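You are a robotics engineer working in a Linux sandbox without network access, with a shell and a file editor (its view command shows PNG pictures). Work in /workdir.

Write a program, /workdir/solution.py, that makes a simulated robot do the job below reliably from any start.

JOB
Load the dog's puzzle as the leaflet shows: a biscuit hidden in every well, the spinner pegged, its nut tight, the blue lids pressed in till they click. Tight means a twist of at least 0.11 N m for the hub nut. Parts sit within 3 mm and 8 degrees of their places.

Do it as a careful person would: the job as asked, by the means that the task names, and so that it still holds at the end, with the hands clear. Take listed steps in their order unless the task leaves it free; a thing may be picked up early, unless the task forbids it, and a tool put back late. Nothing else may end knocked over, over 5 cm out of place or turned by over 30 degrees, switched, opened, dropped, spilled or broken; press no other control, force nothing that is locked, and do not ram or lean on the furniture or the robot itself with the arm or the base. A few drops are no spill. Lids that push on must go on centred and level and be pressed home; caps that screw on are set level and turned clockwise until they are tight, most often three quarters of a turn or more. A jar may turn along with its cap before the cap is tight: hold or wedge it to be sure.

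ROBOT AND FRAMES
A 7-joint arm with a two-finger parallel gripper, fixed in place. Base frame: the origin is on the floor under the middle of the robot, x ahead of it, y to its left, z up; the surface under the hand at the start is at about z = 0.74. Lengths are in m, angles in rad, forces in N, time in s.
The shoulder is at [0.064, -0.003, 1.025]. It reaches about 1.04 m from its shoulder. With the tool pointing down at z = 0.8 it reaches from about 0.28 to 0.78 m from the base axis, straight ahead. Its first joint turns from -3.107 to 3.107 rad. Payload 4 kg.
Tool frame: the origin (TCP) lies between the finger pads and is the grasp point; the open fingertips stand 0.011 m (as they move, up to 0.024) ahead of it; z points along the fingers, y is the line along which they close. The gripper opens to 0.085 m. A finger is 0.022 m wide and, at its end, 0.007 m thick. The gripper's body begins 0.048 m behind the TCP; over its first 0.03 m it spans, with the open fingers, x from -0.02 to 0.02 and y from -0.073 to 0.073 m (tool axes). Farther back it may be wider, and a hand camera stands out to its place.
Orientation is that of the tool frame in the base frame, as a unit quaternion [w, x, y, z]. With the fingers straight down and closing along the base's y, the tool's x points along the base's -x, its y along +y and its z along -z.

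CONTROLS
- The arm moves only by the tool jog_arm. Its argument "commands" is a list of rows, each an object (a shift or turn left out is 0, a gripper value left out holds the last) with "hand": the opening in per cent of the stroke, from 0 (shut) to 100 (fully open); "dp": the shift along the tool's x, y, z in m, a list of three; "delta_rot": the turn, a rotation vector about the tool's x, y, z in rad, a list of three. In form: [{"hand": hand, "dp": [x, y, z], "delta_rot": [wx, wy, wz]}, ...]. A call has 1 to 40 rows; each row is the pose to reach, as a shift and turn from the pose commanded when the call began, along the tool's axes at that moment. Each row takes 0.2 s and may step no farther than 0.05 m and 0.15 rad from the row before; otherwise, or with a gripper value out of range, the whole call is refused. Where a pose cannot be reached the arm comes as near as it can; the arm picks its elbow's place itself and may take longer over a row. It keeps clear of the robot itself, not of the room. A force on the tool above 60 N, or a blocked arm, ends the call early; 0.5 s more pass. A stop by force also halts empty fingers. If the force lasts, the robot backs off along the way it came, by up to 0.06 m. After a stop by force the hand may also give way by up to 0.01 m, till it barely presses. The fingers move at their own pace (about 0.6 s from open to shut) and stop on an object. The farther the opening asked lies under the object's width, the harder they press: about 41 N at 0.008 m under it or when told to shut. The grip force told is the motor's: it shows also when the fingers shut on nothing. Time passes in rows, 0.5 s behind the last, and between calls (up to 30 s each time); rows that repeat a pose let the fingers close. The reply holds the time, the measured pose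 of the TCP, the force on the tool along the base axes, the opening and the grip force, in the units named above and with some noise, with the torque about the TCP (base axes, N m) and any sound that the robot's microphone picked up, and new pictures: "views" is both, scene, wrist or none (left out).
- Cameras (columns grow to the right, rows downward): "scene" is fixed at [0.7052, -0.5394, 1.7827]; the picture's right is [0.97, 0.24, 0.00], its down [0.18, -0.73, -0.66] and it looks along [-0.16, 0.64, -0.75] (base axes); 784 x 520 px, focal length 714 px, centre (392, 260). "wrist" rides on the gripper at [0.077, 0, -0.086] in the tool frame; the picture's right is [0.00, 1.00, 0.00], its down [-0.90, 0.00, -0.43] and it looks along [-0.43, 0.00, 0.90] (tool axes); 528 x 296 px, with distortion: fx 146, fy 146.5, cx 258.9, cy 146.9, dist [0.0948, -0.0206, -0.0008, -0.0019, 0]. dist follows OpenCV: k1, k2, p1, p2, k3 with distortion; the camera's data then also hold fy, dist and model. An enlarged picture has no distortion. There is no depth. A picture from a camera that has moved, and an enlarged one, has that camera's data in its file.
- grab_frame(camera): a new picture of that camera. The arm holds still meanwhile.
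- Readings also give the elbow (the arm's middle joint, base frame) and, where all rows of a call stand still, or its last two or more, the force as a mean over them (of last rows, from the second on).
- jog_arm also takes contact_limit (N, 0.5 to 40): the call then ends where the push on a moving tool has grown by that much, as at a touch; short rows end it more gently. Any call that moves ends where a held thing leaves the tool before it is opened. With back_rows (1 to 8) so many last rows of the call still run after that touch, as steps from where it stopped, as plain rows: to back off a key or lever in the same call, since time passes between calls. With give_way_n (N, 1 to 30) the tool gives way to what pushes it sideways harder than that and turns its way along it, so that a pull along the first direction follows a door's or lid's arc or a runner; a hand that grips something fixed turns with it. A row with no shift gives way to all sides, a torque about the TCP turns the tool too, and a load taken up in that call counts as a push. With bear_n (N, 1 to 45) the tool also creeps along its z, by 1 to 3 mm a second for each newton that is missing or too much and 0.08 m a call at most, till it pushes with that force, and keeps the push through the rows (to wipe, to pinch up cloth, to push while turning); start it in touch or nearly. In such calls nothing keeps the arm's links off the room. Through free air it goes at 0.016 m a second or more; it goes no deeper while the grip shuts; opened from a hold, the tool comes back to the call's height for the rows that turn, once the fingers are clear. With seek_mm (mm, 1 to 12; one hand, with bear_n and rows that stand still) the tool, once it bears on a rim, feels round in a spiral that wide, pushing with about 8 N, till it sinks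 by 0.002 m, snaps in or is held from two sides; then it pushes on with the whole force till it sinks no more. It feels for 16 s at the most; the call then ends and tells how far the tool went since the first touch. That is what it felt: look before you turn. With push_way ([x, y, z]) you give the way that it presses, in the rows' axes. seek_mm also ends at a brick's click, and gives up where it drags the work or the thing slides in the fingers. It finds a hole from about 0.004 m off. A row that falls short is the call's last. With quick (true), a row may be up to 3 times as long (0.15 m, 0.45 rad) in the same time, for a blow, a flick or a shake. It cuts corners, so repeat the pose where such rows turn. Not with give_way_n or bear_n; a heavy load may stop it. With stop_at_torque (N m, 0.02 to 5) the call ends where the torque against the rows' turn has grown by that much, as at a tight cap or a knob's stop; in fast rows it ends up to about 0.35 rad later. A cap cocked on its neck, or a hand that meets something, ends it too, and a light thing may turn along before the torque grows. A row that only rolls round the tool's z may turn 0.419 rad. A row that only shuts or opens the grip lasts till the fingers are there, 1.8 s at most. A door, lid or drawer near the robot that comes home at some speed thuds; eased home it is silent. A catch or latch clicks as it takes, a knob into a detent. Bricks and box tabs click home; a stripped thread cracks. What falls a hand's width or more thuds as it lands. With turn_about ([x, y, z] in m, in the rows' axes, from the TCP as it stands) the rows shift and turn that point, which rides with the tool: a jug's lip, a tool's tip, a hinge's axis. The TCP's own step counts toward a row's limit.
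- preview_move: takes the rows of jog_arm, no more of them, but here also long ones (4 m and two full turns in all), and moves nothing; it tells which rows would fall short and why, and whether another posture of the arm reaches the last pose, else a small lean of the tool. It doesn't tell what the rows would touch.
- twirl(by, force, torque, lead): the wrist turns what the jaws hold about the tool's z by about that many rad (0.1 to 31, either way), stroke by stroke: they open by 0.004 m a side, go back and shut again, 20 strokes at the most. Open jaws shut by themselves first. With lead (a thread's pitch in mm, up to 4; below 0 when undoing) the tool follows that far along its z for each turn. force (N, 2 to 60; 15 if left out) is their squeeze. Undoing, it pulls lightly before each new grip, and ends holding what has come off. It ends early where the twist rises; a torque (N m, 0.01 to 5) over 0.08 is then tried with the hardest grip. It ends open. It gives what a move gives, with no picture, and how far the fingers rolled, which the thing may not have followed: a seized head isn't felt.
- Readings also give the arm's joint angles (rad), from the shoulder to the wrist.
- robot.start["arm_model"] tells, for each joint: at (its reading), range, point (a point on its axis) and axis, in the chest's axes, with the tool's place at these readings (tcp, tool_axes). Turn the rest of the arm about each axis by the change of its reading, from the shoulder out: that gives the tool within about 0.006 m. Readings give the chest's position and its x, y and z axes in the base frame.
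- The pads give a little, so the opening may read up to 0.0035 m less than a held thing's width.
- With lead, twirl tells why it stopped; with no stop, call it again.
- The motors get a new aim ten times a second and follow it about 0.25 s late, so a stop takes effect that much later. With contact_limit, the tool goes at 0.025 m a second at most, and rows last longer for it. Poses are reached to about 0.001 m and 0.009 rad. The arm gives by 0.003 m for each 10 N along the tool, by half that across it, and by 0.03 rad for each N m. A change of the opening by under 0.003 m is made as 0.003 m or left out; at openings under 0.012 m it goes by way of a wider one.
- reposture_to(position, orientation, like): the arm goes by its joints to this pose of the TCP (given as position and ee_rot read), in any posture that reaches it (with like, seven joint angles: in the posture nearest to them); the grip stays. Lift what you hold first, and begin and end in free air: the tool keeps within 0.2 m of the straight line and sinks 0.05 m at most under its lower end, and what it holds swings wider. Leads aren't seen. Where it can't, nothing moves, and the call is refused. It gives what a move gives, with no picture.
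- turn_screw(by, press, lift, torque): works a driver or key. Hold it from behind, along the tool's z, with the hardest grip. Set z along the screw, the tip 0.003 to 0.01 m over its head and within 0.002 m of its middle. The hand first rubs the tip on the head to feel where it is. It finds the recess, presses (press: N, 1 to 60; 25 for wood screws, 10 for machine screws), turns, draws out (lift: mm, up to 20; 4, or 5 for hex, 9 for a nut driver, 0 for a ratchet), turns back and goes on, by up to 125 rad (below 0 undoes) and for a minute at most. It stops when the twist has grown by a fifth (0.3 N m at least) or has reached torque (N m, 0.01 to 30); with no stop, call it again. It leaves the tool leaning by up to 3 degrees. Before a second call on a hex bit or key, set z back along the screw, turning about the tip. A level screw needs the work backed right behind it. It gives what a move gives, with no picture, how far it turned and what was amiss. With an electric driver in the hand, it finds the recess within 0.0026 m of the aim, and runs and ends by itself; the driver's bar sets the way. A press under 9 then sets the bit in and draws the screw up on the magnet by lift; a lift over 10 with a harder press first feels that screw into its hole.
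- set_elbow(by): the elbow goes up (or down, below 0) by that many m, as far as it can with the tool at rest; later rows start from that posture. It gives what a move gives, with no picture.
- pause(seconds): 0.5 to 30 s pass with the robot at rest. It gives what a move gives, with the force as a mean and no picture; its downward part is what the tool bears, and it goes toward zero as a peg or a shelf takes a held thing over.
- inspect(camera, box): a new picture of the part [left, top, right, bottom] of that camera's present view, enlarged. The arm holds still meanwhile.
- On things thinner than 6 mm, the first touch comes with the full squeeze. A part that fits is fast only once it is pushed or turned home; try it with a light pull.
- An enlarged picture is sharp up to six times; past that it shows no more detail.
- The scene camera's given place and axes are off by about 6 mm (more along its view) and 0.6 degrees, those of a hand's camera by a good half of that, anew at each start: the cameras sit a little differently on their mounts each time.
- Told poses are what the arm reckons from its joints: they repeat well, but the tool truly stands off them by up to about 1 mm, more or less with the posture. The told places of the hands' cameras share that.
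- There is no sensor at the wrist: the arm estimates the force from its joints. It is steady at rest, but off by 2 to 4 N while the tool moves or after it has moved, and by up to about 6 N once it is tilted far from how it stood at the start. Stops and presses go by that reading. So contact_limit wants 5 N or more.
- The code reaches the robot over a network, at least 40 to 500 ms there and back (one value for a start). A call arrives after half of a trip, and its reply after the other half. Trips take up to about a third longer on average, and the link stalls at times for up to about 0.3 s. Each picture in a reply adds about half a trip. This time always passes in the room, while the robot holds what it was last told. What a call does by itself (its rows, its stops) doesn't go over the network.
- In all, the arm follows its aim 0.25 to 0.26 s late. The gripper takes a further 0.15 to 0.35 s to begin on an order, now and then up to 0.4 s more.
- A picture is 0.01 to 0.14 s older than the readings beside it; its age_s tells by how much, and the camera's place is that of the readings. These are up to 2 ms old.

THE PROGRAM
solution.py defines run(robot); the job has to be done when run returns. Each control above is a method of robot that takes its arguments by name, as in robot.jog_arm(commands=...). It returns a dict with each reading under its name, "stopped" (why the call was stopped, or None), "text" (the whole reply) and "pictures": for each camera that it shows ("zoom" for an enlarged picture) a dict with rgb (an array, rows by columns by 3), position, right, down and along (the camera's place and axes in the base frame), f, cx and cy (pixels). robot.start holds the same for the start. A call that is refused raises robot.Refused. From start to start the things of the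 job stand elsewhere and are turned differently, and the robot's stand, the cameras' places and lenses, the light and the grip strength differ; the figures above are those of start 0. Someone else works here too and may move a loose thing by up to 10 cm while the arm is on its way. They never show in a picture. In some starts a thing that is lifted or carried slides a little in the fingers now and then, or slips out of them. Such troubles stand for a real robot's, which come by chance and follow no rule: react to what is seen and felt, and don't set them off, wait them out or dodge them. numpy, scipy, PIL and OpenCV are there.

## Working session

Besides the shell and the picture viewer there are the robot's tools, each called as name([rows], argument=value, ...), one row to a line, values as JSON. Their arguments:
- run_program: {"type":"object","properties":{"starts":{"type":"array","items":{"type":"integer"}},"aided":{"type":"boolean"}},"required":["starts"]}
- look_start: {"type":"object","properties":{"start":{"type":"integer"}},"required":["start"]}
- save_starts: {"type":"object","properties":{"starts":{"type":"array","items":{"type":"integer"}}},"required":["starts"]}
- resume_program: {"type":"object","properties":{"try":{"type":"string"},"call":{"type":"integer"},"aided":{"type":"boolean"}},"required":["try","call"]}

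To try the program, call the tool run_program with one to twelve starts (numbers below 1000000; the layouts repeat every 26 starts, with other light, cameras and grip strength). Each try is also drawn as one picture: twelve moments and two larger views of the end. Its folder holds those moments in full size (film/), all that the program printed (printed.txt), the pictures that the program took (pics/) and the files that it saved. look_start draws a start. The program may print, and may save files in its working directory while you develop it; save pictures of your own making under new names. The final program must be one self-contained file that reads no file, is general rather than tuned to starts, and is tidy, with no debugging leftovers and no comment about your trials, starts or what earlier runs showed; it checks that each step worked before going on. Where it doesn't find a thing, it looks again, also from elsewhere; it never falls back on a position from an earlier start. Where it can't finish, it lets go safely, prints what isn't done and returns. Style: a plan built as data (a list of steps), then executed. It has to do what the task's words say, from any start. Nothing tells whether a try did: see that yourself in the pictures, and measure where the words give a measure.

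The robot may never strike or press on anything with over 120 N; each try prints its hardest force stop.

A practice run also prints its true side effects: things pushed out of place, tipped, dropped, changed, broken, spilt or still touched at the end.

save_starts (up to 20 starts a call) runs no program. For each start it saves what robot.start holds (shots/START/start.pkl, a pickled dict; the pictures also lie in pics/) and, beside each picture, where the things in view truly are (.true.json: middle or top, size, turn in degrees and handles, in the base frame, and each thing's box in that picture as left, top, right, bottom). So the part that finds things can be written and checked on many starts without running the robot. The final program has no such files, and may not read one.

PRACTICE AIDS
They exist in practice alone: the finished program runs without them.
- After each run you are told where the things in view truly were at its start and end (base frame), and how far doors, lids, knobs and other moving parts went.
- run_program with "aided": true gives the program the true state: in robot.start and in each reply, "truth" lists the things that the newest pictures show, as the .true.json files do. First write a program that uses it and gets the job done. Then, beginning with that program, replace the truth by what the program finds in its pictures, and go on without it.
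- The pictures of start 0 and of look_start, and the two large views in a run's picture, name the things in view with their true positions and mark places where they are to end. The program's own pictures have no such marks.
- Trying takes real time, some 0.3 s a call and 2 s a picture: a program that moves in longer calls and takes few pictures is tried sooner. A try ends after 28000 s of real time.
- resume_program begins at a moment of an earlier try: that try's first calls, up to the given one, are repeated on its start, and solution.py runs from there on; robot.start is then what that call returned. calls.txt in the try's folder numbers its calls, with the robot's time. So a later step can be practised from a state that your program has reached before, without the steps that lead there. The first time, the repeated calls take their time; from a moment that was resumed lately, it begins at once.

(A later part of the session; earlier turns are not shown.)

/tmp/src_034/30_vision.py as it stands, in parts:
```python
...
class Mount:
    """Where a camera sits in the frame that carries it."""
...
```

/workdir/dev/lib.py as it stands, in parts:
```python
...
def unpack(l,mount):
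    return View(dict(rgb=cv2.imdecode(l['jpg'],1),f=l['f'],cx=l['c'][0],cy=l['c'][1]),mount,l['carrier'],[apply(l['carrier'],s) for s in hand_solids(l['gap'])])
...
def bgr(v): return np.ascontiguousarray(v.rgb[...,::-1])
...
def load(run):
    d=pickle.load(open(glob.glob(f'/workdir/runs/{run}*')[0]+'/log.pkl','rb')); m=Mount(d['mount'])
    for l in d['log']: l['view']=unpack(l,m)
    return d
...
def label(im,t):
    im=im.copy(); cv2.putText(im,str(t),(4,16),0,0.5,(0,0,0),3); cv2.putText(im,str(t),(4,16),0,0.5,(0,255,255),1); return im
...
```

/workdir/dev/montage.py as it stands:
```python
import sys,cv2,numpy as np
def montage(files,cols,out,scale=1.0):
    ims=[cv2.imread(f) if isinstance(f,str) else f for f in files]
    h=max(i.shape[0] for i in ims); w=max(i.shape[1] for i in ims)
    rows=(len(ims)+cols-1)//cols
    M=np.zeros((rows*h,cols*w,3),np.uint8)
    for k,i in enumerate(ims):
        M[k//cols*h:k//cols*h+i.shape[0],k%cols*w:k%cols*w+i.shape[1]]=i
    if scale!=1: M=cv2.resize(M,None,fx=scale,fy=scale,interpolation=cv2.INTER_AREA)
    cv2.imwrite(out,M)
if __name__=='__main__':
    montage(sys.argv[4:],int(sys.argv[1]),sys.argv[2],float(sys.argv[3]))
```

run_program(starts=[43,52,53,55,57,62,64,68,71,76,77,80], aided=true)

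```text
start 43: the program ran to its end; ended at 1188 s after 782 calls; force stops 0; side effects: puzzle peg on the floor; picture: runs/035_start43/film.png
truly, at the start (base frame, m): dog puzzle board middle [0.516, 0.375, 0.774], turned -45.0 degrees; dog biscuit middle [0.399, 0.17, 0.747], turned -6.0 degrees; dog biscuit middle [0.264, 0.608, 0.753], turned 116.0 degrees; dog biscuit middle [0.308, 0.636, 0.753], turned 9.0 degrees; dog biscuit middle [0.306, 0.277, 0.747], turned 57.0 degrees; dog biscuit middle [0.313, 0.504, 0.753], turned 129.0 degrees; dog biscuit middle [0.376, 0.51, 0.747], turned 61.0 degrees; dog biscuit middle [0.459, 0.574, 0.747], turned -8.0 degrees; spinner lid middle [0.738, 0.241, 0.752], turned 144.0 degrees; lock peg middle [0.488, 0.218, 0.761], turned 79.0 degrees; square slider middle [0.533, 0.185, 0.755], turned 140.0 degrees; square slider middle [0.632, 0.067, 0.755], turned -6.0 degrees; hub nut middle [0.552, 0.123, 0.748], turned 115.0 degrees; pop lid middle [0.384, 0.286, 0.755], turned 123.0 degrees; pop lid middle [0.319, 0.361, 0.755], turned 18.0 degrees; pop lid middle [0.657, 0.135, 0.755], turned 139.0 degrees
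truly, at the end (base frame, m): dog puzzle board middle [0.516, 0.375, 0.774], turned -45.0 degrees; dog biscuit middle [0.341, 0.29, 0.747], turned 18.0 degrees; dog biscuit middle [0.264, 0.608, 0.753], turned 116.0 degrees; dog biscuit middle [0.308, 0.636, 0.753], turned 9.0 degrees; dog biscuit middle [0.313, 0.504, 0.753], turned 129.0 degrees; dog biscuit middle [0.376, 0.51, 0.747], turned 61.0 degrees; spinner lid middle [0.465, 0.426, 0.787], turned -44.0 degrees; square slider middle [0.533, 0.185, 0.755], turned 140.0 degrees; square slider middle [0.632, 0.067, 0.755], turned -6.0 degrees; hub nut middle [0.552, 0.123, 0.748], turned 115.0 degrees; pop lid middle [0.384, 0.286, 0.755], turned 123.0 degrees; pop lid middle [0.319, 0.361, 0.755], turned 18.0 degrees; pop lid middle [0.657, 0.135, 0.755], turned 139.0 degrees; serving slate middle [0.259, 0.535, 0.743], turned -47.0 degrees
 seen
PRINT peg the spinner: no peg is to be seen
PRINT Not done: peg the spinner; screw the nut on tight; put a biscuit into track well 1; put a biscuit into track well 2; cover track well 1 with a s

start 52: the program ran to its end; ended at 936 s after 670 calls; force stops 0; side effects: none; picture: runs/035_start52/film.png
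truly, at the start (base frame, m): dog puzzle board middle [0.543, 0.39, 0.774], turned 140.0 degrees; dog biscuit middle [0.174, 0.429, 0.747], turned 36.0 degrees; dog biscuit middle [0.412, 0.284, 0.747], turned 138.0 degrees; dog biscuit middle [0.378, 0.496, 0.751], turned -134.0 degrees; dog biscuit middle [0.233, 0.412, 0.747], turned 149.0 degrees; dog biscuit middle [0.251, 0.503, 0.753], turned 18.0 degrees; dog biscuit middle [0.379, 0.635, 0.753], turned 10.0 degrees; dog biscuit middle [0.42, 0.345, 0.747], turned -129.0 degrees; spinner lid middle [0.797, 0.258, 0.752], turned 150.0 degrees; lock peg middle [0.49, 0.253, 0.761], turned -168.0 degrees; square slider middle [0.354, 0.384, 0.755], turned -117.0 degrees; square slider middle [0.649, 0.148, 0.755], turned 168.0 degrees; hub nut middle [0.563, 0.134, 0.748], turned -145.0 degrees; pop lid middle [0.354, 0.252, 0.755], turned -84.0 degrees; pop lid middle [0.264, 0.36, 0.755], turned 42.0 degrees; pop lid middle [0.582, 0.003, 0.755], turned -130.0 degrees
truly, at the end (base frame, m): dog puzzle board middle [0.543, 0.39, 0.774], turned 140.0 degrees; dog biscuit middle [0.572, 0.367, 0.764], turned -47.0 degrees; dog biscuit middle [0.412, 0.284, 0.747], turned 138.0 degrees; dog biscuit middle [0.378, 0.496, 0.751], turned -134.0 degrees; dog biscuit middle [0.233, 0.412, 0.747], turned 149.0 degrees; dog biscuit middle [0.497, 0.374, 0.761], turned -42.0 degrees; dog biscuit middle [0.379, 0.635, 0.753], turned 10.0 degrees; dog biscuit middle [0.626, 0.322, 0.764], turned -159.0 degrees; spinner lid middle [0.613, 0.338, 0.815], turned 136.0 degrees; lock peg middle [0.49, 0.253, 0.761], turned -168.0 degrees; square slider middle [0.354, 0.384, 0.755], turned -117.0 degrees; square slider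 middle [0.649, 0.148, 0.755], turned 168.0 degrees; hub nut middle [0.563, 0.134, 0.748], turned -145.0 degrees; pop lid middle [0.354, 0.252, 0.755], turned -84.0 degrees; pop lid middle [0.264, 0.36, 0.755], turned 42.0 degrees; pop lid middle [0.582, 0.003, 0.755], turned -130.0 degrees
the spinner on its stud: no spinner is to be seen
PRINT Not done: put the spinner on its stud; line the spinner up; peg the spinner; screw the nut on tight; put a biscuit into track well 1; put a bisc

start 53: the program ran to its end; ended at 1297 s after 744 calls; force stops 0; side effects: puzzle peg on the floor; picture: runs/035_start53/film.png
truly, at the start (base frame, m): dog puzzle board middle [0.612, 0.21, 0.774], turned -91.0 degrees; dog biscuit middle [0.404, 0.23, 0.747], turned -44.0 degrees; dog biscuit middle [0.421, 0.477, 0.753], turned -41.0 degrees; dog biscuit middle [0.445, 0.316, 0.747], turned 168.0 degrees; dog biscuit middle [0.408, 0.389, 0.747], turned 164.0 degrees; dog biscuit middle [0.72, 0.502, 0.747], turned 73.0 degrees; dog biscuit middle [0.476, 0.612, 0.747], turned -168.0 degrees; dog biscuit middle [0.692, 0.583, 0.747], turned 147.0 degrees; spinner lid middle [0.606, -0.042, 0.752], turned -30.0 degrees; lock peg middle [0.409, 0.048, 0.761], turned -152.0 degrees; square slider middle [0.383, 0.124, 0.755], turned -103.0 degrees; square slider middle [0.413, -0.063, 0.755], turned 100.0 degrees; hub nut middle [0.752, -0.012, 0.748], turned -80.0 degrees; pop lid middle [0.486, 0.389, 0.755], turned 150.0 degrees; pop lid middle [0.48, 0.24, 0.755], turned 56.0 degrees; pop lid middle [0.486, 0.142, 0.755], turned -87.0 degrees
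truly, at the end (base frame, m): dog puzzle board middle [0.612, 0.21, 0.774], turned -91.0 degrees; dog biscuit middle [0.421, 0.477, 0.753], turned -41.0 degrees; dog biscuit middle [0.408, 0.389, 0.747], turned 164.0 degrees; dog biscuit middle [0.72, 0.502, 0.747], turned 73.0 degrees; dog biscuit middle [0.476, 0.612, 0.747], turned -168.0 degrees; dog biscuit middle [0.692, 0.583, 0.747], turned 147.0 degrees; spinner lid middle [0.613, 0.282, 0.787], turned -91.0 degrees; square slider middle [0.384, 0.126, 0.756], turned -103.0 degrees; square slider middle [0.413, -0.063, 0.755], turned 100.0 degrees; hub nut middle [0.752, -0.012, 0.748], turned -80.0 degrees; pop lid middle [0.486, 0.389, 0.755], turned 150.0 degrees; pop lid middle [0.48, 0.24, 0.755], turned 56.0 degrees; pop lid middle [0.486, 0.142, 0.755], turned -87.0 degrees; leaflet middle [0.849, 0.244, 0.873], turned -92.0 degrees
 seen
PRINT peg the spinner: no peg is to be seen
PRINT Not done: peg the spinner; screw the nut on tight; put a biscuit into track well 1; put a biscuit into track well 2; cover track well 1 with a s

start 55: the program ran to its end; ended at 1152 s after 822 calls; force stops 0; side effects: puzzle peg on the floor; picture: runs/035_start55/film.png
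truly, at the start (base frame, m): dog puzzle board middle [0.628, 0.444, 0.774], turned -39.0 degrees; dog biscuit middle [0.554, 0.655, 0.747], turned -30.0 degrees; dog biscuit middle [0.382, 0.618, 0.753], turned -15.0 degrees; dog biscuit middle [0.321, 0.461, 0.753], turned 161.0 degrees; dog biscuit middle [0.43, 0.74, 0.747], turned 24.0 degrees; dog biscuit middle [0.531, 0.331, 0.747], turned -11.0 degrees; dog biscuit middle [0.212, 0.519, 0.747], turned 138.0 degrees; dog biscuit middle [0.338, 0.508, 0.753], turned -44.0 degrees; spinner lid middle [0.845, 0.313, 0.752], turned 156.0 degrees; lock peg middle [0.388, 0.363, 0.761], turned -170.0 degrees; square slider middle [0.642, 0.14, 0.755], turned -1.0 degrees; square slider middle [0.686, 0.085, 0.755], turned 40.0 degrees; hub nut middle [0.493, 0.218, 0.748], turned -140.0 degrees; pop lid middle [0.418, 0.412, 0.755], turned -16.0 degrees; pop lid middle [0.7, 0.186, 0.755], turned -71.0 degrees; pop lid middle [0.575, 0.181, 0.755], turned 22.0 degrees
truly, at the end (base frame, m): dog puzzle board middle [0.628, 0.444, 0.774], turned -39.0 degrees; dog biscuit middle [0.321, 0.461, 0.753], turned 161.0 degrees; dog biscuit middle [0.43, 0.74, 0.747], turned 24.0 degrees; dog biscuit middle [0.531, 0.331, 0.747], turned -11.0 degrees; dog biscuit middle [0.212, 0.519, 0.747], turned 138.0 degrees; dog biscuit middle [0.338, 0.508, 0.753], turned -44.0 degrees; spinner lid middle [0.573, 0.49, 0.787], turned -39.0 degrees; lock peg middle [0.298, 0.187, 0.01], turned 83.0 degrees; square slider middle [0.642, 0.14, 0.755], turned -1.0 degrees; square slider middle [0.686, 0.085, 0.755], turned 40.0 degrees; hub nut middle [0.493, 0.218, 0.748], turned -140.0 degrees; pop lid middle [0.418, 0.412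, 0.755], turned -16.0 degrees; pop lid middle [0.7, 0.186, 0.755], turned -71.0 degrees; pop lid middle [0.575, 0.181, 0.755], turned 22.0 degrees; serving slate middle [0.366, 0.572, 0.743], turned -45.0 degrees
 seen
PRINT peg the spinner: no peg is to be seen
PRINT Not done: peg the spinner; screw the nut on tight; put a biscuit into track well 1; put a biscuit into track well 2; cover track well 1 with a s

start 57: the program ran to its end; ended at 1254 s after 843 calls; force stops 0; side effects: puzzle peg on the floor; picture: runs/035_start57/film.png
truly, at the start (base frame, m): dog puzzle board middle [0.512, 0.332, 0.774], turned -51.0 degrees; dog biscuit middle [0.352, 0.233, 0.747], turned -154.0 degrees; dog biscuit middle [0.438, 0.521, 0.747], turned 114.0 degrees; dog biscuit middle [0.169, 0.366, 0.747], turned 105.0 degrees; dog biscuit middle [0.237, 0.382, 0.753], turned -177.0 degrees; dog biscuit middle [0.222, 0.507, 0.747], turned -154.0 degrees; dog biscuit middle [0.391, 0.619, 0.747], turned 11.0 degrees; dog biscuit middle [0.445, 0.651, 0.747], turned -100.0 degrees; spinner lid middle [0.838, 0.197, 0.752], turned 125.0 degrees; lock peg middle [0.615, -0.123, 0.761], turned -104.0 degrees; square slider middle [0.697, 0.132, 0.755], turned 110.0 degrees; square slider middle [0.674, -0.025, 0.755], turned 111.0 degrees; hub nut middle [0.778, 0.071, 0.748], turned 151.0 degrees; pop lid middle [0.381, 0.127, 0.755], turned 178.0 degrees; pop lid middle [0.52, 0.056, 0.755], turned 134.0 degrees; pop lid middle [0.49, 0.145, 0.755], turned -179.0 degrees
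truly, at the end (base frame, m): dog puzzle board middle [0.512, 0.332, 0.774], turned -51.0 degrees; dog biscuit middle [0.372, 0.331, 0.747], turned -157.0 degrees; dog biscuit middle [0.169, 0.366, 0.747], turned 105.0 degrees; dog biscuit middle [0.237, 0.382, 0.753], turned -177.0 degrees; dog biscuit middle [0.222, 0.507, 0.747], turned -154.0 degrees; dog biscuit middle [0.445, 0.651, 0.747], turned -100.0 degrees; spinner lid middle [0.468, 0.389, 0.787], turned -51.0 degrees; lock peg middle [0.61, -0.132, 0.01], turned -19.0 degrees; square slider middle [0.697, 0.132, 0.755], turned 110.0 degrees; square slider middle [0.674, -0.025, 0.755], turned 111.0 degrees; hub nut middle [0.778, 0.071, 0.748], turned 151.0 degrees; pop lid middle [0.381, 0.127, 0.755], turned 178.0 degrees; pop lid middle [0.52, 0.056, 0.755], turned 134.0 degrees; pop lid middle [0.49, 0.145, 0.755], turned -179.0 degrees; serving slate middle [0.304, 0.445, 0.743], turned -45.0 degrees; leaflet middle [0.684, 0.49, 0.873], turned -40.0 degrees
 seen
PRINT peg the spinner: no peg is to be seen
PRINT Not done: peg the spinner; screw the nut on tight; put a biscuit into track well 1; put a biscuit into track well 2; cover track well 1 with a s

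start 62: the program ran to its end; ended at 1963 s after 933 calls; force stops 0; side effects: none; picture: runs/035_start62/film.png
truly, at the start (base frame, m): dog puzzle board middle [0.504, 0.271, 0.774], turned -43.0 degrees; dog biscuit middle [0.361, 0.391, 0.752], turned -139.0 degrees; dog biscuit middle [0.24, 0.51, 0.747], turned -161.0 degrees; dog biscuit middle [0.251, 0.279, 0.747], turned 31.0 degrees; dog biscuit middle [0.483, 0.511, 0.747], turned -56.0 degrees; dog biscuit middle [0.37, 0.583, 0.747], turned -46.0 degrees; dog biscuit middle [0.401, 0.459, 0.753], turned -39.0 degrees; dog biscuit middle [0.149, 0.395, 0.747], turned -163.0 degrees; spinner lid middle [0.783, 0.164, 0.752], turned -7.0 degrees; lock peg middle [0.581, -0.042, 0.761], turned -6.0 degrees; square slider middle [0.41, 0.162, 0.755], turned -126.0 degrees; square slider middle [0.677, -0.033, 0.755], turned -141.0 degrees; hub nut middle [0.468, 0.056, 0.748], turned -140.0 degrees; pop lid middle [0.634, 0.133, 0.755], turned 26.0 degrees; pop lid middle [0.342, 0.205, 0.755], turned -56.0 degrees; pop lid middle [0.595, 0.056, 0.755], turned -87.0 degrees
truly, at the end (base frame, m): dog puzzle board middle [0.504, 0.271, 0.774], turned -43.0 degrees; dog biscuit middle [0.361, 0.391, 0.752], turned -139.0 degrees; dog biscuit middle [0.24, 0.51, 0.747], turned -161.0 degrees; dog biscuit middle [0.251, 0.279, 0.747], turned 31.0 degrees; dog biscuit middle [0.483, 0.511, 0.747], turned -56.0 degrees; dog biscuit middle [0.149, 0.395, 0.747], turned -163.0 degrees; spinner lid middle [0.452, 0.32, 0.787], turned -43.0 degrees; lock peg middle [0.426, 0.292, 0.779], turned 53.0 degrees; square slider middle [0.409, 0.162, 0.756], turned -124.0 degrees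; square slider middle [0.677, -0.033, 0.755], turned -141.0 degrees; hub nut middle [0.45, 0.16, 0.748], turned 67.0 degrees; pop lid middle [0.634, 0.133, 0.755], turned 26.0 degrees; pop lid middle [0.342, 0.205, 0.755], turned -56.0 degrees; pop lid middle [0.595, 0.056, 0.755], turned -87.0 degrees; serving slate middle [0.304, 0.445, 0.743], turned -45.0 degrees
he nut on tight: the nut is not where it was seen
PRINT Not done: screw the nut on tight; put a biscuit into track well 1; put a biscuit into track well 2; cover track well 1 with a slider; cover trac

start 64: the program ran to its end; ended at 1886 s after 962 calls; force stops 0; side effects: none; picture: runs/035_start64/film.png
truly, at the start (base frame, m): dog puzzle board middle [0.552, 0.481, 0.774], turned -45.0 degrees; dog biscuit middle [0.341, 0.393, 0.747], turned 45.0 degrees; dog biscuit middle [0.312, 0.73, 0.747], turned 180.0 degrees; dog biscuit middle [0.37, 0.438, 0.747], turned -57.0 degrees; dog biscuit middle [0.401, 0.585, 0.751], turned -24.0 degrees; dog biscuit middle [0.157, 0.581, 0.747], turned -92.0 degrees; dog biscuit middle [0.301, 0.453, 0.747], turned -127.0 degrees; dog biscuit middle [0.387, 0.489, 0.747], turned -72.0 degrees; spinner lid middle [0.702, 0.235, 0.752], turned 74.0 degrees; lock peg middle [0.502, 0.255, 0.761], turned 104.0 degrees; square slider middle [0.661, 0.095, 0.755], turned 85.0 degrees; square slider middle [0.487, 0.352, 0.755], turned -22.0 degrees; hub nut middle [0.542, 0.295, 0.748], turned 83.0 degrees; pop lid middle [0.214, 0.507, 0.755], turned -91.0 degrees; pop lid middle [0.759, 0.435, 0.755], turned 39.0 degrees; pop lid middle [0.399, 0.363, 0.755], turned 66.0 degrees
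truly, at the end (base frame, m): dog puzzle board middle [0.551, 0.481, 0.774], turned -45.0 degrees; spinner lid middle [0.5, 0.532, 0.787], turned -45.0 degrees; lock peg middle [0.474, 0.506, 0.779], turned 156.0 degrees; square slider middle [0.598, 0.492, 0.782], turned 135.0 degrees; square slider middle [0.653, 0.436, 0.782], turned -45.0 degrees; hub nut middle [0.501, 0.532, 0.808], turned 5.0 degrees; pop lid middle [0.569, 0.407, 0.782], turned 142.0 degrees; pop lid middle [0.602, 0.374, 0.782], turned 55.0 degrees; pop lid middle [0.536, 0.44, 0.782], turned 61.0 degrees; serving slate middle [0.339, 0.622, 0.743], turned -45.0 degrees
it into lid well 2: the biscuit is not where it was seen
PRINT HOOK drops the blue lid over the board
PRINT press blue lid 2 in: the blue lid has slipped out of the fingers
PRINT The puzzle is loaded.

start 68: the program ran to its end; ended at 2416 s after 1097 calls; force stops 0; side effects: none; picture: runs/035_start68/film.png
truly, at the start (base frame, m): dog puzzle board middle [0.534, 0.32, 0.774], turned 131.0 degrees; dog biscuit middle [0.491, 0.179, 0.747], turned 145.0 degrees; dog biscuit middle [0.34, 0.348, 0.747], turned -23.0 degrees; dog biscuit middle [0.429, 0.242, 0.747], turned -103.0 degrees; dog biscuit middle [0.22, 0.497, 0.747], turned -4.0 degrees; dog biscuit middle [0.183, 0.352, 0.747], turned -77.0 degrees; dog biscuit middle [0.142, 0.385, 0.747], turned -32.0 degrees; dog biscuit middle [0.373, 0.527, 0.753], turned 145.0 degrees; spinner lid middle [0.74, 0.146, 0.752], turned -22.0 degrees; lock peg middle [0.308, 0.289, 0.761], turned -39.0 degrees; square slider middle [0.656, 0.03, 0.755], turned 167.0 degrees; square slider middle [0.613, -0.079, 0.755], turned -71.0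 degrees; hub nut middle [0.607, 0.106, 0.748], turned 33.0 degrees; pop lid middle [0.35, 0.244, 0.755], turned 45.0 degrees; pop lid middle [0.32, 0.188, 0.755], turned 73.0 degrees; pop lid middle [0.521, 0.102, 0.755], turned -87.0 degrees
truly, at the end (base frame, m): dog puzzle board middle [0.534, 0.32, 0.774], turned 131.0 degrees; spinner lid middle [0.581, 0.267, 0.787], turned 131.0 degrees; lock peg middle [0.611, 0.292, 0.779], turned -55.0 degrees; square slider middle [0.488, 0.313, 0.782], turned -139.0 degrees; square slider middle [0.435, 0.373, 0.782], turned -48.0 degrees; hub nut middle [0.582, 0.266, 0.808], turned 35.0 degrees; pop lid middle [0.552, 0.36, 0.782], turned 47.0 degrees; pop lid middle [0.49, 0.431, 0.782], turned -156.0 degrees; pop lid middle [0.521, 0.396, 0.782], turned -56.0 degrees; serving slate middle [0.304, 0.445, 0.743], turned -45.0 degrees; leaflet middle [0.708, 0.481, 0.873], turned -39.0 degrees
uit into lid well 2: a biscuit stood on edge in the well
PRINT HOOK drops the blue lid over the table
PRINT press blue lid 2 in: the blue lid has slipped out of the fingers
PRINT The puzzle is loaded.

start 71: the program ran to its end; ended at 2322 s after 1107 calls; force stops 0; side effects: none; picture: runs/035_start71/film.png
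truly, at the start (base frame, m): dog puzzle board middle [0.621, 0.38, 0.774], turned -49.0 degrees; dog biscuit middle [0.407, 0.26, 0.747], turned -51.0 degrees; dog biscuit middle [0.488, 0.275, 0.747], turned 63.0 degrees; dog biscuit middle [0.52, 0.543, 0.747], turned 91.0 degrees; dog biscuit middle [0.46, 0.708, 0.747], turned -76.0 degrees; dog biscuit middle [0.314, 0.561, 0.753], turned 80.0 degrees; dog biscuit middle [0.376, 0.406, 0.747], turned -146.0 degrees; dog biscuit middle [0.402, 0.465, 0.751], turned 118.0 degrees; spinner lid middle [0.874, 0.256, 0.752], turned 50.0 degrees; lock peg middle [0.825, 0.157, 0.761], turned -47.0 degrees; square slider middle [0.513, 0.169, 0.755], turned 6.0 degrees; square slider middle [0.686, 0.013, 0.755], turned -113.0 degrees; hub nut middle [0.669, 0.093, 0.748], turned -47.0 degrees; pop lid middle [0.241, 0.425, 0.755], turned -44.0 degrees; pop lid middle [0.581, 0.207, 0.755], turned -48.0 degrees; pop lid middle [0.407, 0.346, 0.755], turned 125.0 degrees
truly, at the end (base frame, m): dog puzzle board middle [0.622, 0.38, 0.774], turned -49.0 degrees; dog biscuit middle [0.664, 0.269, 0.756], turned 0.0 degrees; dog biscuit middle [0.633, 0.302, 0.755], turned -49.0 degrees; spinner lid middle [0.574, 0.435, 0.787], turned -49.0 degrees; lock peg middle [0.546, 0.41, 0.779], turned 50.0 degrees; square slider middle [0.669, 0.387, 0.782], turned 41.0 degrees; square slider middle [0.72, 0.327, 0.782], turned -49.0 degrees; hub nut middle [0.574, 0.435, 0.808], turned 54.0 degrees; pop lid middle [0.603, 0.34, 0.782], turned -81.0 degrees; pop lid middle [0.637, 0.318, 0.782], turned -11.0 degrees; pop lid middle [0.407, 0.346, 0.755], turned 125.0 degrees; serving slate middle [0.36, 0.523, 0.743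], turned -45.0 degrees
 in: the blue lid did not get between the fingers
PRINT Not done: press blue lid 2 in; press blue lid 3 in; check again: peg the spinner; check again: cover track well 1 with a slider; check again: co

start 76: the program ran to its end; ended at 1197 s after 767 calls; force stops 0; side effects: none; picture: runs/035_start76/film.png
truly, at the start (base frame, m): dog puzzle board middle [0.534, 0.404, 0.774], turned -39.0 degrees; dog biscuit middle [0.434, 0.566, 0.749], turned 147.0 degrees; dog biscuit middle [0.381, 0.612, 0.751], turned 89.0 degrees; dog biscuit middle [0.24, 0.47, 0.753], turned -74.0 degrees; dog biscuit middle [0.356, 0.544, 0.753], turned 76.0 degrees; dog biscuit middle [0.202, 0.549, 0.747], turned 71.0 degrees; dog biscuit middle [0.138, 0.475, 0.747], turned 76.0 degrees; dog biscuit middle [0.272, 0.438, 0.753], turned 142.0 degrees; spinner lid middle [0.7, 0.228, 0.752], turned -87.0 degrees; lock peg middle [0.704, 0.046, 0.761], turned 45.0 degrees; square slider middle [0.598, 0.148, 0.755], turned -55.0 degrees; square slider middle [0.662, 0.009, 0.755], turned 133.0 degrees; hub nut middle [0.449, 0.202, 0.748], turned -67.0 degrees; pop lid middle [0.29, 0.328, 0.755], turned 77.0 degrees; pop lid middle [0.352, 0.259, 0.755], turned 42.0 degrees; pop lid middle [0.542, 0.191, 0.755], turned 6.0 degrees
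truly, at the end (base frame, m): dog puzzle board middle [0.534, 0.404, 0.774], turned -39.0 degrees; dog biscuit middle [0.434, 0.566, 0.749], turned 147.0 degrees; dog biscuit middle [0.381, 0.612, 0.751], turned 89.0 degrees; dog biscuit middle [0.356, 0.544, 0.753], turned 76.0 degrees; dog biscuit middle [0.138, 0.475, 0.747], turned 76.0 degrees; dog biscuit middle [0.272, 0.438, 0.753], turned 142.0 degrees; spinner lid middle [0.478, 0.448, 0.787], turned -38.0 degrees; lock peg middle [0.707, -0.014, 0.76], turned -113.0 degrees; square slider middle [0.598, 0.148, 0.755], turned -55.0 degrees; square slider middle [0.662, 0.009, 0.755], turned 133.0 degrees; hub nut middle [0.449, 0.202, 0.748], turned -67.0 degrees; pop lid middle [0.29, 0.328, 0.755], turned 77.0 degrees; pop lid middle [0.352, 0.259, 0.755], turned 42.0 degrees; pop lid middle [0.542, 0.191, 0.755], turned 6.0 degrees; serving slate middle [0.304, 0.516, 0.743], turned -45.0 degrees; leaflet middle [0.676, 0.601, 0.873], turned -48.0 degrees
 seen
PRINT peg the spinner: no peg is to be seen
PRINT Not done: peg the spinner; screw the nut on tight; put a biscuit into track well 1; put a biscuit into track well 2; cover track well 1 with a s

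start 77: the program ran to its end; ended at 1327 s after 791 calls; force stops 0; side effects: none; picture: runs/035_start77/film.png
truly, at the start (base frame, m): dog puzzle board middle [0.47, 0.502, 0.774], turned -48.0 degrees; dog biscuit middle [0.156, 0.554, 0.747], turned -123.0 degrees; dog biscuit middle [0.331, 0.783, 0.751], turned -146.0 degrees; dog biscuit middle [0.159, 0.703, 0.747], turned -155.0 degrees; dog biscuit middle [0.339, 0.866, 0.747], turned -35.0 degrees; dog biscuit middle [0.325, 0.733, 0.753], turned -47.0 degrees; dog biscuit middle [0.073, 0.609, 0.747], turned -175.0 degrees; dog biscuit middle [0.213, 0.602, 0.753], turned -147.0 degrees; spinner lid middle [0.709, 0.39, 0.752], turned 116.0 degrees; lock peg middle [0.477, 0.215, 0.761], turned -101.0 degrees; square slider middle [0.393, 0.359, 0.755], turned -76.0 degrees; square slider middle [0.565, 0.181, 0.755], turned -153.0 degrees; hub nut middle [0.552, 0.318, 0.748], turned -146.0 degrees; pop lid middle [0.329, 0.433, 0.755], turned 178.0 degrees; pop lid middle [0.224, 0.493, 0.755], turned -92.0 degrees; pop lid middle [0.598, 0.271, 0.755], turned -97.0 degrees
truly, at the end (base frame, m): dog puzzle board middle [0.47, 0.502, 0.774], turned -48.0 degrees; dog biscuit middle [0.156, 0.554, 0.747], turned -123.0 degrees; dog biscuit middle [0.331, 0.783, 0.751], turned -146.0 degrees; dog biscuit middle [0.204, 0.777, 0.747], turned 140.0 degrees; dog biscuit middle [0.339, 0.866, 0.747], turned -35.0 degrees; dog biscuit middle [0.073, 0.609, 0.747], turned -175.0 degrees; spinner lid middle [0.421, 0.556, 0.787], turned -47.0 degrees; square slider middle [0.393, 0.359, 0.755], turned -76.0 degrees; square slider middle [0.565, 0.181, 0.755], turned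 -153.0 degrees; hub nut middle [0.552, 0.318, 0.748], turned -146.0 degrees; pop lid middle [0.329, 0.433, 0.755], turned 178.0 degrees; pop lid middle [0.224, 0.493, 0.755], turned -92.0 degrees; pop lid middle [0.598, 0.271, 0.755], turned -97.0 degrees; serving slate middle [0.289, 0.658, 0.743], turned -39.0 degrees
 seen
PRINT peg the spinner: no peg is to be seen
PRINT Not done: peg the spinner; screw the nut on tight; put a biscuit into track well 1; put a biscuit into track well 2; cover track well 1 with a s

start 80: the program ran to its end; ended at 1521 s after 851 calls; force stops 0; side effects: none; picture: runs/035_start80/film.png
truly, at the start (base frame, m): dog puzzle board middle [0.611, 0.322, 0.774], turned -38.0 degrees; dog biscuit middle [0.292, 0.508, 0.747], turned 37.0 degrees; dog biscuit middle [0.264, 0.43, 0.752], turned -119.0 degrees; dog biscuit middle [0.324, 0.3, 0.747], turned 44.0 degrees; dog biscuit middle [0.529, 0.205, 0.747], turned 137.0 degrees; dog biscuit middle [0.277, 0.324, 0.747], turned 1.0 degrees; dog biscuit middle [0.376, 0.474, 0.753], turned 126.0 degrees; dog biscuit middle [0.39, 0.415, 0.753], turned 22.0 degrees; spinner lid middle [0.862, 0.212, 0.752], turned -18.0 degrees; lock peg middle [0.445, 0.224, 0.761], turned 4.0 degrees; square slider middle [0.673, -0.003, 0.755], turned -6.0 degrees; square slider middle [0.733, 0.116, 0.755], turned 43.0 degrees; hub nut middle [0.602, 0.057, 0.748], turned -128.0 degrees; pop lid middle [0.399, 0.272, 0.755], turned -97.0 degrees; pop lid middle [0.502, 0.146, 0.755], turned -29.0 degrees; pop lid middle [0.692, -0.088, 0.755], turned 160.0 degrees
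truly, at the end (base frame, m): dog puzzle board middle [0.61, 0.323, 0.774], turned -38.0 degrees; spinner lid middle [0.553, 0.366, 0.787], turned -37.0 degrees; lock peg middle [0.53, 0.336, 0.779], turned -5.0 degrees; square slider middle [0.718, 0.291, 0.782], turned 52.0 degrees; square slider middle [0.655, 0.339, 0.782], turned 144.0 degrees; hub nut middle [0.553, 0.366, 0.808], turned -162.0 degrees; pop lid middle [0.6, 0.28, 0.782], turned -104.0 degrees; pop lid middle [0.674, 0.223, 0.782], turned -35.0 degrees; pop lid middle [0.637, 0.251, 0.782], turned 166.0 degrees; serving slate middle [0.375, 0.445, 0.743], turned -45.0 degrees; leaflet middle [0.729, 0.523, 0.873], turned -47.0 degrees
o lid well 1: the biscuit has slipped out of the fingers
PRINT HOOK drops the blue lid over the board
PRINT press blue lid 2 in: the blue lid has slipped out of the fingers
PRINT The puzzle is loaded.
```

```bash
cd /workdir; for r in $(ls runs | grep -E '^0(1[1-9]|2[0-7]|33)_'); do [ -f runs/$r/trace.txt ] && ! grep -q HOOK runs/$r/trace.txt && echo "$r $(grep -c 'slipped out' runs/$r/trace.txt) $(grep 'PRINT.*slipped out' runs/$r/trace.txt | sed 's/.*: the //; s/ has.*//' | tr '\n' ',')"; done | awk '{n++; if($2>0){print}} END{print n" natural tries"}'; for r in 52 62 71 76 77; do echo == $r; grep -E 'PRINT' runs/035_start$r/trace.txt | cut -c1-110 | uniq -c | head -24; done
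```

```text
016_start0 1 slider,
016_start5 1 biscuit,
020_start33 1 spinner,
31 natural tries
== 52
      1   PRINT HOOK drops the biscuit over the board
      1 PRINT put a biscuit into spinner well 2: the biscuit has slipped out of the fingers
      1   PRINT HOOK drops the spinner over the board
      1 PRINT put the spinner on its stud: the spinner has slipped out of the fingers
      1 PRINT put the spinner on its stud: no spinner is to be seen
      1 PRINT put the spinner on its stud: the spinner is not where it was seen
     13 PRINT put the spinner on its stud: no spinner is to be seen
      1 PRINT Not done: put the spinner on its stud; line the spinner up; peg the spinner; screw the nut on tight; put
== 62
      1   PRINT HOOK drops the biscuit over the board
      1 PRINT put a biscuit into spinner well 2: the biscuit has slipped out of the fingers
      1   PRINT HOOK drops the spinner over the board
      1 PRINT put the spinner on its stud: the spinner has slipped out of the fingers
      1   PRINT HOOK drops the peg over the board
      1 PRINT peg the spinner: the peg has slipped out of the fingers
      1   PRINT HOOK drops the nut over the table
      1 PRINT screw the nut on tight: the nut has slipped out of the fingers
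     15 PRINT screw the nut on tight: the nut is not where it was seen
      1 PRINT Not done: screw the nut on tight; put a biscuit into track well 1; put a biscuit into track well 2; cove
== 71
      1 PRINT put a biscuit into spinner well 2: the biscuit is not where it was seen
      1   PRINT HOOK drops the biscuit over the board
      1 PRINT put a biscuit into spinner well 2: the biscuit has slipped out of the fingers
      1   PRINT HOOK drops the spinner over the board
      1 PRINT put the spinner on its stud: the spinner has slipped out of the fingers
      1   PRINT HOOK drops the peg over the table
      1 PRINT peg the spinner: the peg has slipped out of the fingers
      1   PRINT HOOK drops the nut over the table
      1 PRINT screw the nut on tight: the nut has slipped out of the fingers
      1   PRINT HOOK drops the slider over the board
      1 PRINT cover track well 1 with a slider: the slider has slipped out of the fingers
      1   PRINT HOOK drops the biscuit over the board
      1 PRINT put a biscuit into lid well 1: the biscuit has slipped out of the fingers
      1 PRINT put a biscuit into lid well 2: the biscuit is not where it was seen
      1 PRINT put a biscuit into lid well 2: the biscuit was dragged away from where it could not be gripped
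      1   PRINT HOOK drops the blue lid over the board
      1 PRINT press blue lid 2 in: the blue lid has slipped out of the fingers
     15 PRINT press blue lid 2 in: the blue lid did not get between the fingers
      1 PRINT Not done: press blue lid 2 in; press blue lid 3 in; check again: peg the spinner; check again: cover tra
== 76
      1 PRINT put a biscuit into spinner well 1: the biscuit is not where it was seen
      1   PRINT HOOK drops the biscuit over the table
      1 PRINT put a biscuit into spinner well 2: the biscuit has slipped out of the fingers
      1   PRINT HOOK drops the spinner over the board
      1 PRINT put the spinner on its stud: the spinner has slipped out of the fingers
      1   PRINT HOOK drops the peg over the table
      1 PRINT peg the spinner: the peg has slipped out of the fingers
      2 PRINT peg the spinner: the peg is not where it was seen
      2 PRINT peg the spinner: no peg is to be seen
      2 PRINT peg the spinner: the peg is not where it was seen
      2 PRINT peg the spinner: no peg is to be seen
      2 PRINT peg the spinner: the peg is not where it was seen
      1 PRINT peg the spinner: no peg is to be seen
      3 PRINT peg the spinner: the peg is not where it was seen
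      1 PRINT peg the spinner: no peg is to be seen
      1 PRINT Not done: peg the spinner; screw the nut on tight; put a biscuit into track well 1; put a biscuit into t
== 77
      1   PRINT HOOK drops the biscuit over the table
      1 PRINT put a biscuit into spinner well 2: the biscuit has slipped out of the fingers
      1 PRINT put a biscuit into spinner well 2: the biscuit is not where it was seen
      1   PRINT HOOK drops the peg over the table
      1 PRINT peg the spinner: the peg has slipped out of the fingers
     15 PRINT peg the spinner: no peg is to be seen
      1 PRINT Not done: peg the spinner; screw the nut on tight; put a biscuit into track well 1; put a biscuit into t
```

```bash
cd /workdir; t(){ n=$(grep -n "HOOK drops the $2" runs/035_start$1/trace.txt | tail -1 | cut -d: -f1); sed -n "$((n)),$((n+$3))p" runs/035_start$1/trace.txt | grep -v -E 'shares|fit_board|search_board_top$' | cut -c1-170; }; echo == 52; t 52 spinner 50; echo == 62; t 62 nut 50; echo == 71; t 71 'blue lid' 30
```

```text
== 52
  PRINT HOOK drops the spinner over the board
  lose <spinner [608.1 339.3 824.9] [  0.2   0.  140. ] 0.94> has slipped out of the fingers
PRINT put the spinner on its stud: the spinner has slipped out of the fingers
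recover t=252 call=149
place spinner@(-72, 0) t=254 call=150
    #53 see_seated
  see_seated -> None 
    search_near <spinner [608.1 339.3 824.9] [  0.2   0.  140. ] 0.94> t=257 call=154
      #54 search_near
      #55 search_near
      search_board_top spinner t=271 call=161
    survey [1] t=284 call=171
      search_board_top spinner t=315 call=189
PRINT put the spinner on its stud: no spinner is to be seen
recover t=333 call=199
place spinner@(-72, 0) t=333 call=199
    #77 see_seated
  see_seated -> None 
    survey [1] t=339 call=203
      search_board_top spinner t=355 call=221
          <spinner [607.1 339.6 802.6] [-18.   31.4 -92.4] 0.66> true-est [-0.5  0.4  1.8] tilt 32
  choose -> <spinner [607.1 339.6 802.6] [-18.   31.4 -92.4] 0.66>
  pick <spinner [607.1 339.6 802.6] [-18.   31.4 -92.4] 0.66> [598.1 343.5 775.4] [  0.    0.  139.9] t=369 call=231
    #94 examine
    rejected <spinner [600.6 341.9 773.3] [ -0.   -0.  145.5] 0.26> colour True true-est [12.4 -3.9 29.2] tilt 32
PRINT put the spinner on its stud: the spinner is not where it was seen
recover t=379 call=235
place spinner@(-72, 0) t=379 call=235
    #96 see_seated
  see_seated -> None 
== 62
  PRINT HOOK drops the nut over the table
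  ! 297 jog_arm {} F [-0.3, -0.4, 0.2] gap 0.05 [ 102.1 -168.    94.1] [ 63.4 -41.6 156.6]  heard: thud
  lose <nut [464.5  77.7 867.5] [ 36.8 -52.  119.6] 0.93> has slipped out of the fingers
PRINT screw the nut on tight: the nut has slipped out of the fingers
recover t=573 call=298
screw_on nut@(-72, 0) t=575 call=299
    #94 see_seated
  see_seated -> None 
    search_near <nut [464.5  77.7 867.5] [ 36.8 -52.  119.6] 0.93> t=585 call=303
      #95 search_near
      #96 search_near
      search_board_top nut t=602 call=310
          <nut [450.4 159.6 739.7] [-0.   0.  19.2] 0.85> true-est [-0.4  0.4 -0.2] tilt 180
  choose -> <nut [450.4 159.6 739.7] [-0.   0.  19.2] 0.85>
  pick <nut [450.4 159.6 739.7] [-0.   0.  19.2] 0.85> [451.7 319.5 807.2] [ -0.  -0. -43.] t=618 call=320
    #101 examine
    #102 examine
    adopt <nut [450.4 159.3 757.3] [  10.4 -179.7   -0. ] 0.74> true-est [-0.4  0.7 -0.8] tilt 180
    #103 pick
    rejected <nut [450.8 160.1 757.6] [   9.7 -178.1   -0.9] 0.68> colour False true-est [-0.5 -0.2 -1.1] tilt 180
PRINT screw the nut on tight: the nut is not where it was seen
recover t=653 call=331
screw_on nut@(-72, 0) t=656 call=332
    #105 see_seated
  see_seated -> None 
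    search_near <nut [450.4 159.3 757.3] [  10.4 -179.7   -0. ] 0.74> t=664 call=336
      #106 search_near
      #107 search_near
      search_board_top nut t=681 call=343
          <nut [450.4 159.4 756.5] [-10.9 179.7   0. ] 0.94> true-est [-0.4  0.6 -0. ] tilt 180
          <nut [402.9  47.6 760.2] [-99.3 123.7  22.3] 0.61> true-est [ 46.3 108.9  -4.6] tilt 180
  choose -> <nut [402.9  47.6 760.2] [-99.3 123.7  22.3] 0.61>
  pick <nut [402.9  47.6 760.2] [-99.3 123.7  22.3] 0.61> [451.8 319.6 807.2] [ -0.  -0. -43.] t=696 call=353
    #112 examine
    rejected <nut [404.2  38.5 753.4] [-34.2  82.1  36. ] 0.25> colour True true-est [ 39.8 115.5  -5.8] tilt 180
PRINT screw the nut on tight: the nut is not where it was seen
recover t=720 call=358
== 71
  PRINT HOOK drops the blue lid over the board
  lose <blue lid [630.5 298.1 825.7] [ -0.    0.1 -19.1] 0.93> has slipped out of the fingers
PRINT press blue lid 2 in: the blue lid has slipped out of the fingers
recover t=1965 call=909
press_in blue lid@(65, -40) t=1966 call=910
    #261 see_seated
  see_seated -> <blue lid [ 65.1 -40.2  -4. ] [-0.  0. -0.] 0.65> true-est [ 7.6 13.4 -1.4] tilt 80
  regrip blue lid@(65, -40) t=1970 call=914
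    lower True off [ 0.2 -0.2 -4.7] [ 0.5  0.2 -0.2] part 
PRINT press blue lid 2 in: the blue lid did not get between the fingers
recover t=1985 call=921
press_in blue lid@(65, -40) t=1991 call=924
    #264 see_seated
  see_seated -> <blue lid [ 65.  -40.2  -3.8] [-0.  0.  0.] 0.70> true-est [ 2.6 11.3 -3.6] tilt 89
  regrip blue lid@(65, -40) t=1995 call=928
    lower True off [ 0.5 -0.4 -4.9] [ 0.5  0.2 -0.2] part 
PRINT press blue lid 2 in: the blue lid did not get between the fingers
recover t=2010 call=935
press_in blue lid@(65, -40) t=2014 call=937
    #267 see_seated
  see_seated -> <blue lid [ 65.1 -40.3  -4.5] [-0. -0. -0.] 0.68> true-est [ 3.5 13.3 -2.9] tilt 89
```

```bash
cd /workdir; t(){ n=$(grep -n "HOOK drops the $2" runs/035_start$1/trace.txt | tail -1 | cut -d: -f1); sed -n "$((n)),$((n+$3))p" runs/035_start$1/trace.txt | grep -v -E 'shares|fit_board|search_board_top$' | cut -c1-170; }; echo == 76; t 76 peg 60; echo == 77; t 77 peg 30; cat runs/035_start77/printed.txt | tail -5 | cut -c1-300; ls runs/035_start77
```

```text
== 76
  PRINT HOOK drops the peg over the table
  ! 300 jog_arm {} F [1.7, -2.8, 1.9] gap 0.0504 [ 330.5 -140.2  103. ] [ 57.2 -21.5 109.5]  heard: thud
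  lose <peg [703.1  86.7 876.6] [ 42.5 -35.7  74.2] 1.00> has slipped out of the fingers
PRINT peg the spinner: the peg has slipped out of the fingers
recover t=539 call=301
line_up spinner@(-72, 0) t=540 call=302
    #84 see_seated
  see_seated -> <spinner [-71.4  -0.3   0.3] [ 0.  -0.3  0.8] 0.93> true-est [0.5 0.5 0.6] tilt 0
place peg@(-72, -38) t=547 call=306
    #86 see_seated
  see_seated -> None 
    search_near <peg [703.1  86.7 876.6] [ 42.5 -35.7  74.2] 1.00> t=550 call=310
      #87 search_near
      #88 search_near
          <peg [698.7 -36.4 748.6] [-55.   72.5  59.3] 0.97> true-est [2.6 1.7 9.8] tilt 121
  choose -> <peg [698.7 -36.4 748.6] [-55.   72.5  59.3] 0.97>
  pick <peg [698.7 -36.4 748.6] [-55.   72.5  59.3] 0.97> [453.5 418.8 759.1] [ -0.    0.  -38.8] t=563 call=317
    #89 examine
    #90 examine
    rejected <peg [707.7  -4.7 739.5] [-0. -0. -0.] 0.14> colour True true-est [-0.7 -9.3 -1. ] tilt 121
PRINT peg the spinner: the peg is not where it was seen
recover t=575 call=323
line_up spinner@(-72, 0) t=575 call=323
    #92 see_seated
  see_seated -> <spinner [-71.3  -0.2   0.3] [ 0.  -0.3  0.9] 0.94> true-est [0.4 0.4 0.6] tilt 0
place peg@(-72, -38) t=582 call=327
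    #94 see_seated
  see_seated -> None 
    search_near <peg [698.7 -36.4 748.6] [-55.   72.5  59.3] 0.97> t=584 call=331
      #95 search_near
      #96 search_near
          <peg [698.5 -35.2 749.5] [-55.6  73.1  59. ] 0.83> true-est [2.7 0.5 9.3] tilt 121
  choose -> <peg [698.5 -35.2 749.5] [-55.6  73.1  59. ] 0.83>
  pick <peg [698.5 -35.2 749.5] [-55.6  73.1  59. ] 0.83> [453.8 418.4 759.1] [ -0.    0.  -38.8] t=596 call=337
    #97 examine
    #98 examine
    rejected <peg [711.2  -5.3 782.2] [  50.3 -169.4  -13.6] 0.45> colour True true-est [ -2.3 -11.5  -1. ] tilt 121
PRINT peg the spinner: the peg is not where it was seen
recover t=609 call=343
line_up spinner@(-72, 0) t=609 call=343
    #100 see_seated
  see_seated -> <spinner [-71.3  -0.2   0.2] [ 0.2 -0.2  1.1] 0.95> true-est [0.3 0.4 0.7] tilt 0
place peg@(-72, -38) t=616 call=347
    #102 see_seated
  see_seated -> None 
    survey [1] t=619 call=351
      search_board_top peg t=648 call=369
== 77
  PRINT HOOK drops the peg over the table
  ! 226 jog_arm {} F [0.7, -1.9, 1.9] gap 0.0503 [ 179.8 -171.3  103.2] [ 62.9   4.5 117.5]  heard: thud, thud, thud, thud
  ! 227 jog_arm {} F [0.6, -2.0, 1.9] gap 0.0133 [ 179.8 -171.3  103.2] [ 62.9   4.5 117.5]  heard: thud
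  lose <peg [463.1 254.3 876.8] [ 52.4 -18.9  74.1] 0.93> has slipped out of the fingers
PRINT peg the spinner: the peg has slipped out of the fingers
recover t=458 call=227
line_up spinner@(-72, 0) t=460 call=228
    #68 see_seated
  see_seated -> <spinner [-72.2   0.1   0.2] [ 0.3 -0.6  0.5] 0.98> true-est [-0.4 -0.3  0.6] tilt 0
place peg@(-72, -38) t=469 call=232
    #70 see_seated
  see_seated -> None 
    search_near <peg [463.1 254.3 876.8] [ 52.4 -18.9  74.1] 0.93> t=472 call=236
      #71 search_near
      #72 search_near
      search_board_top peg t=488 call=243
    survey [1] t=501 call=253
      search_board_top peg t=537 call=271
 seen
PRINT peg the spinner: no peg is to be seen
PRINT Not done: peg the spinner; screw the nut on tight; put a biscuit into track well 1; put a biscuit into track well 2; cover track well 1 with a s
calls.txt
film
film.png
log.pkl
pics
printed.txt
snaps.pkl
solution.py
trace.txt
```

```bash
cd /workdir/dev; cat > /tmp/v.py <<'EOF'
exec(open('/workdir/dev/lib.py').read())
ims=[]
for r,idx in (('035_start52',(53,94)),('035_start62',(103,)),('035_start71',(261,264)),('035_start76',(87,89,90)),('035_start77',(71,72))):
    d=pickle.load(open(f'/workdir/runs/{r}/log.pkl','rb')); m=Mount(d['mount'])
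    for i in idx: ims.append(label(bgr(unpack(d['log'][i],m)),f'{r} {i}'))
montage(ims,3,'/workdir/tmp/m.png',0.9)
EOF
python /tmp/v.py; ls /workdir/runs/035_start77/film
```

```text
00_0s.png
01_33s.png
02_88s.png
03_130s.png
04_196s.png
05_314s.png
06_437s.png
07_695s.png
08_814s.png
09_958s.png
10_1189s.png
11_1327s.png
```

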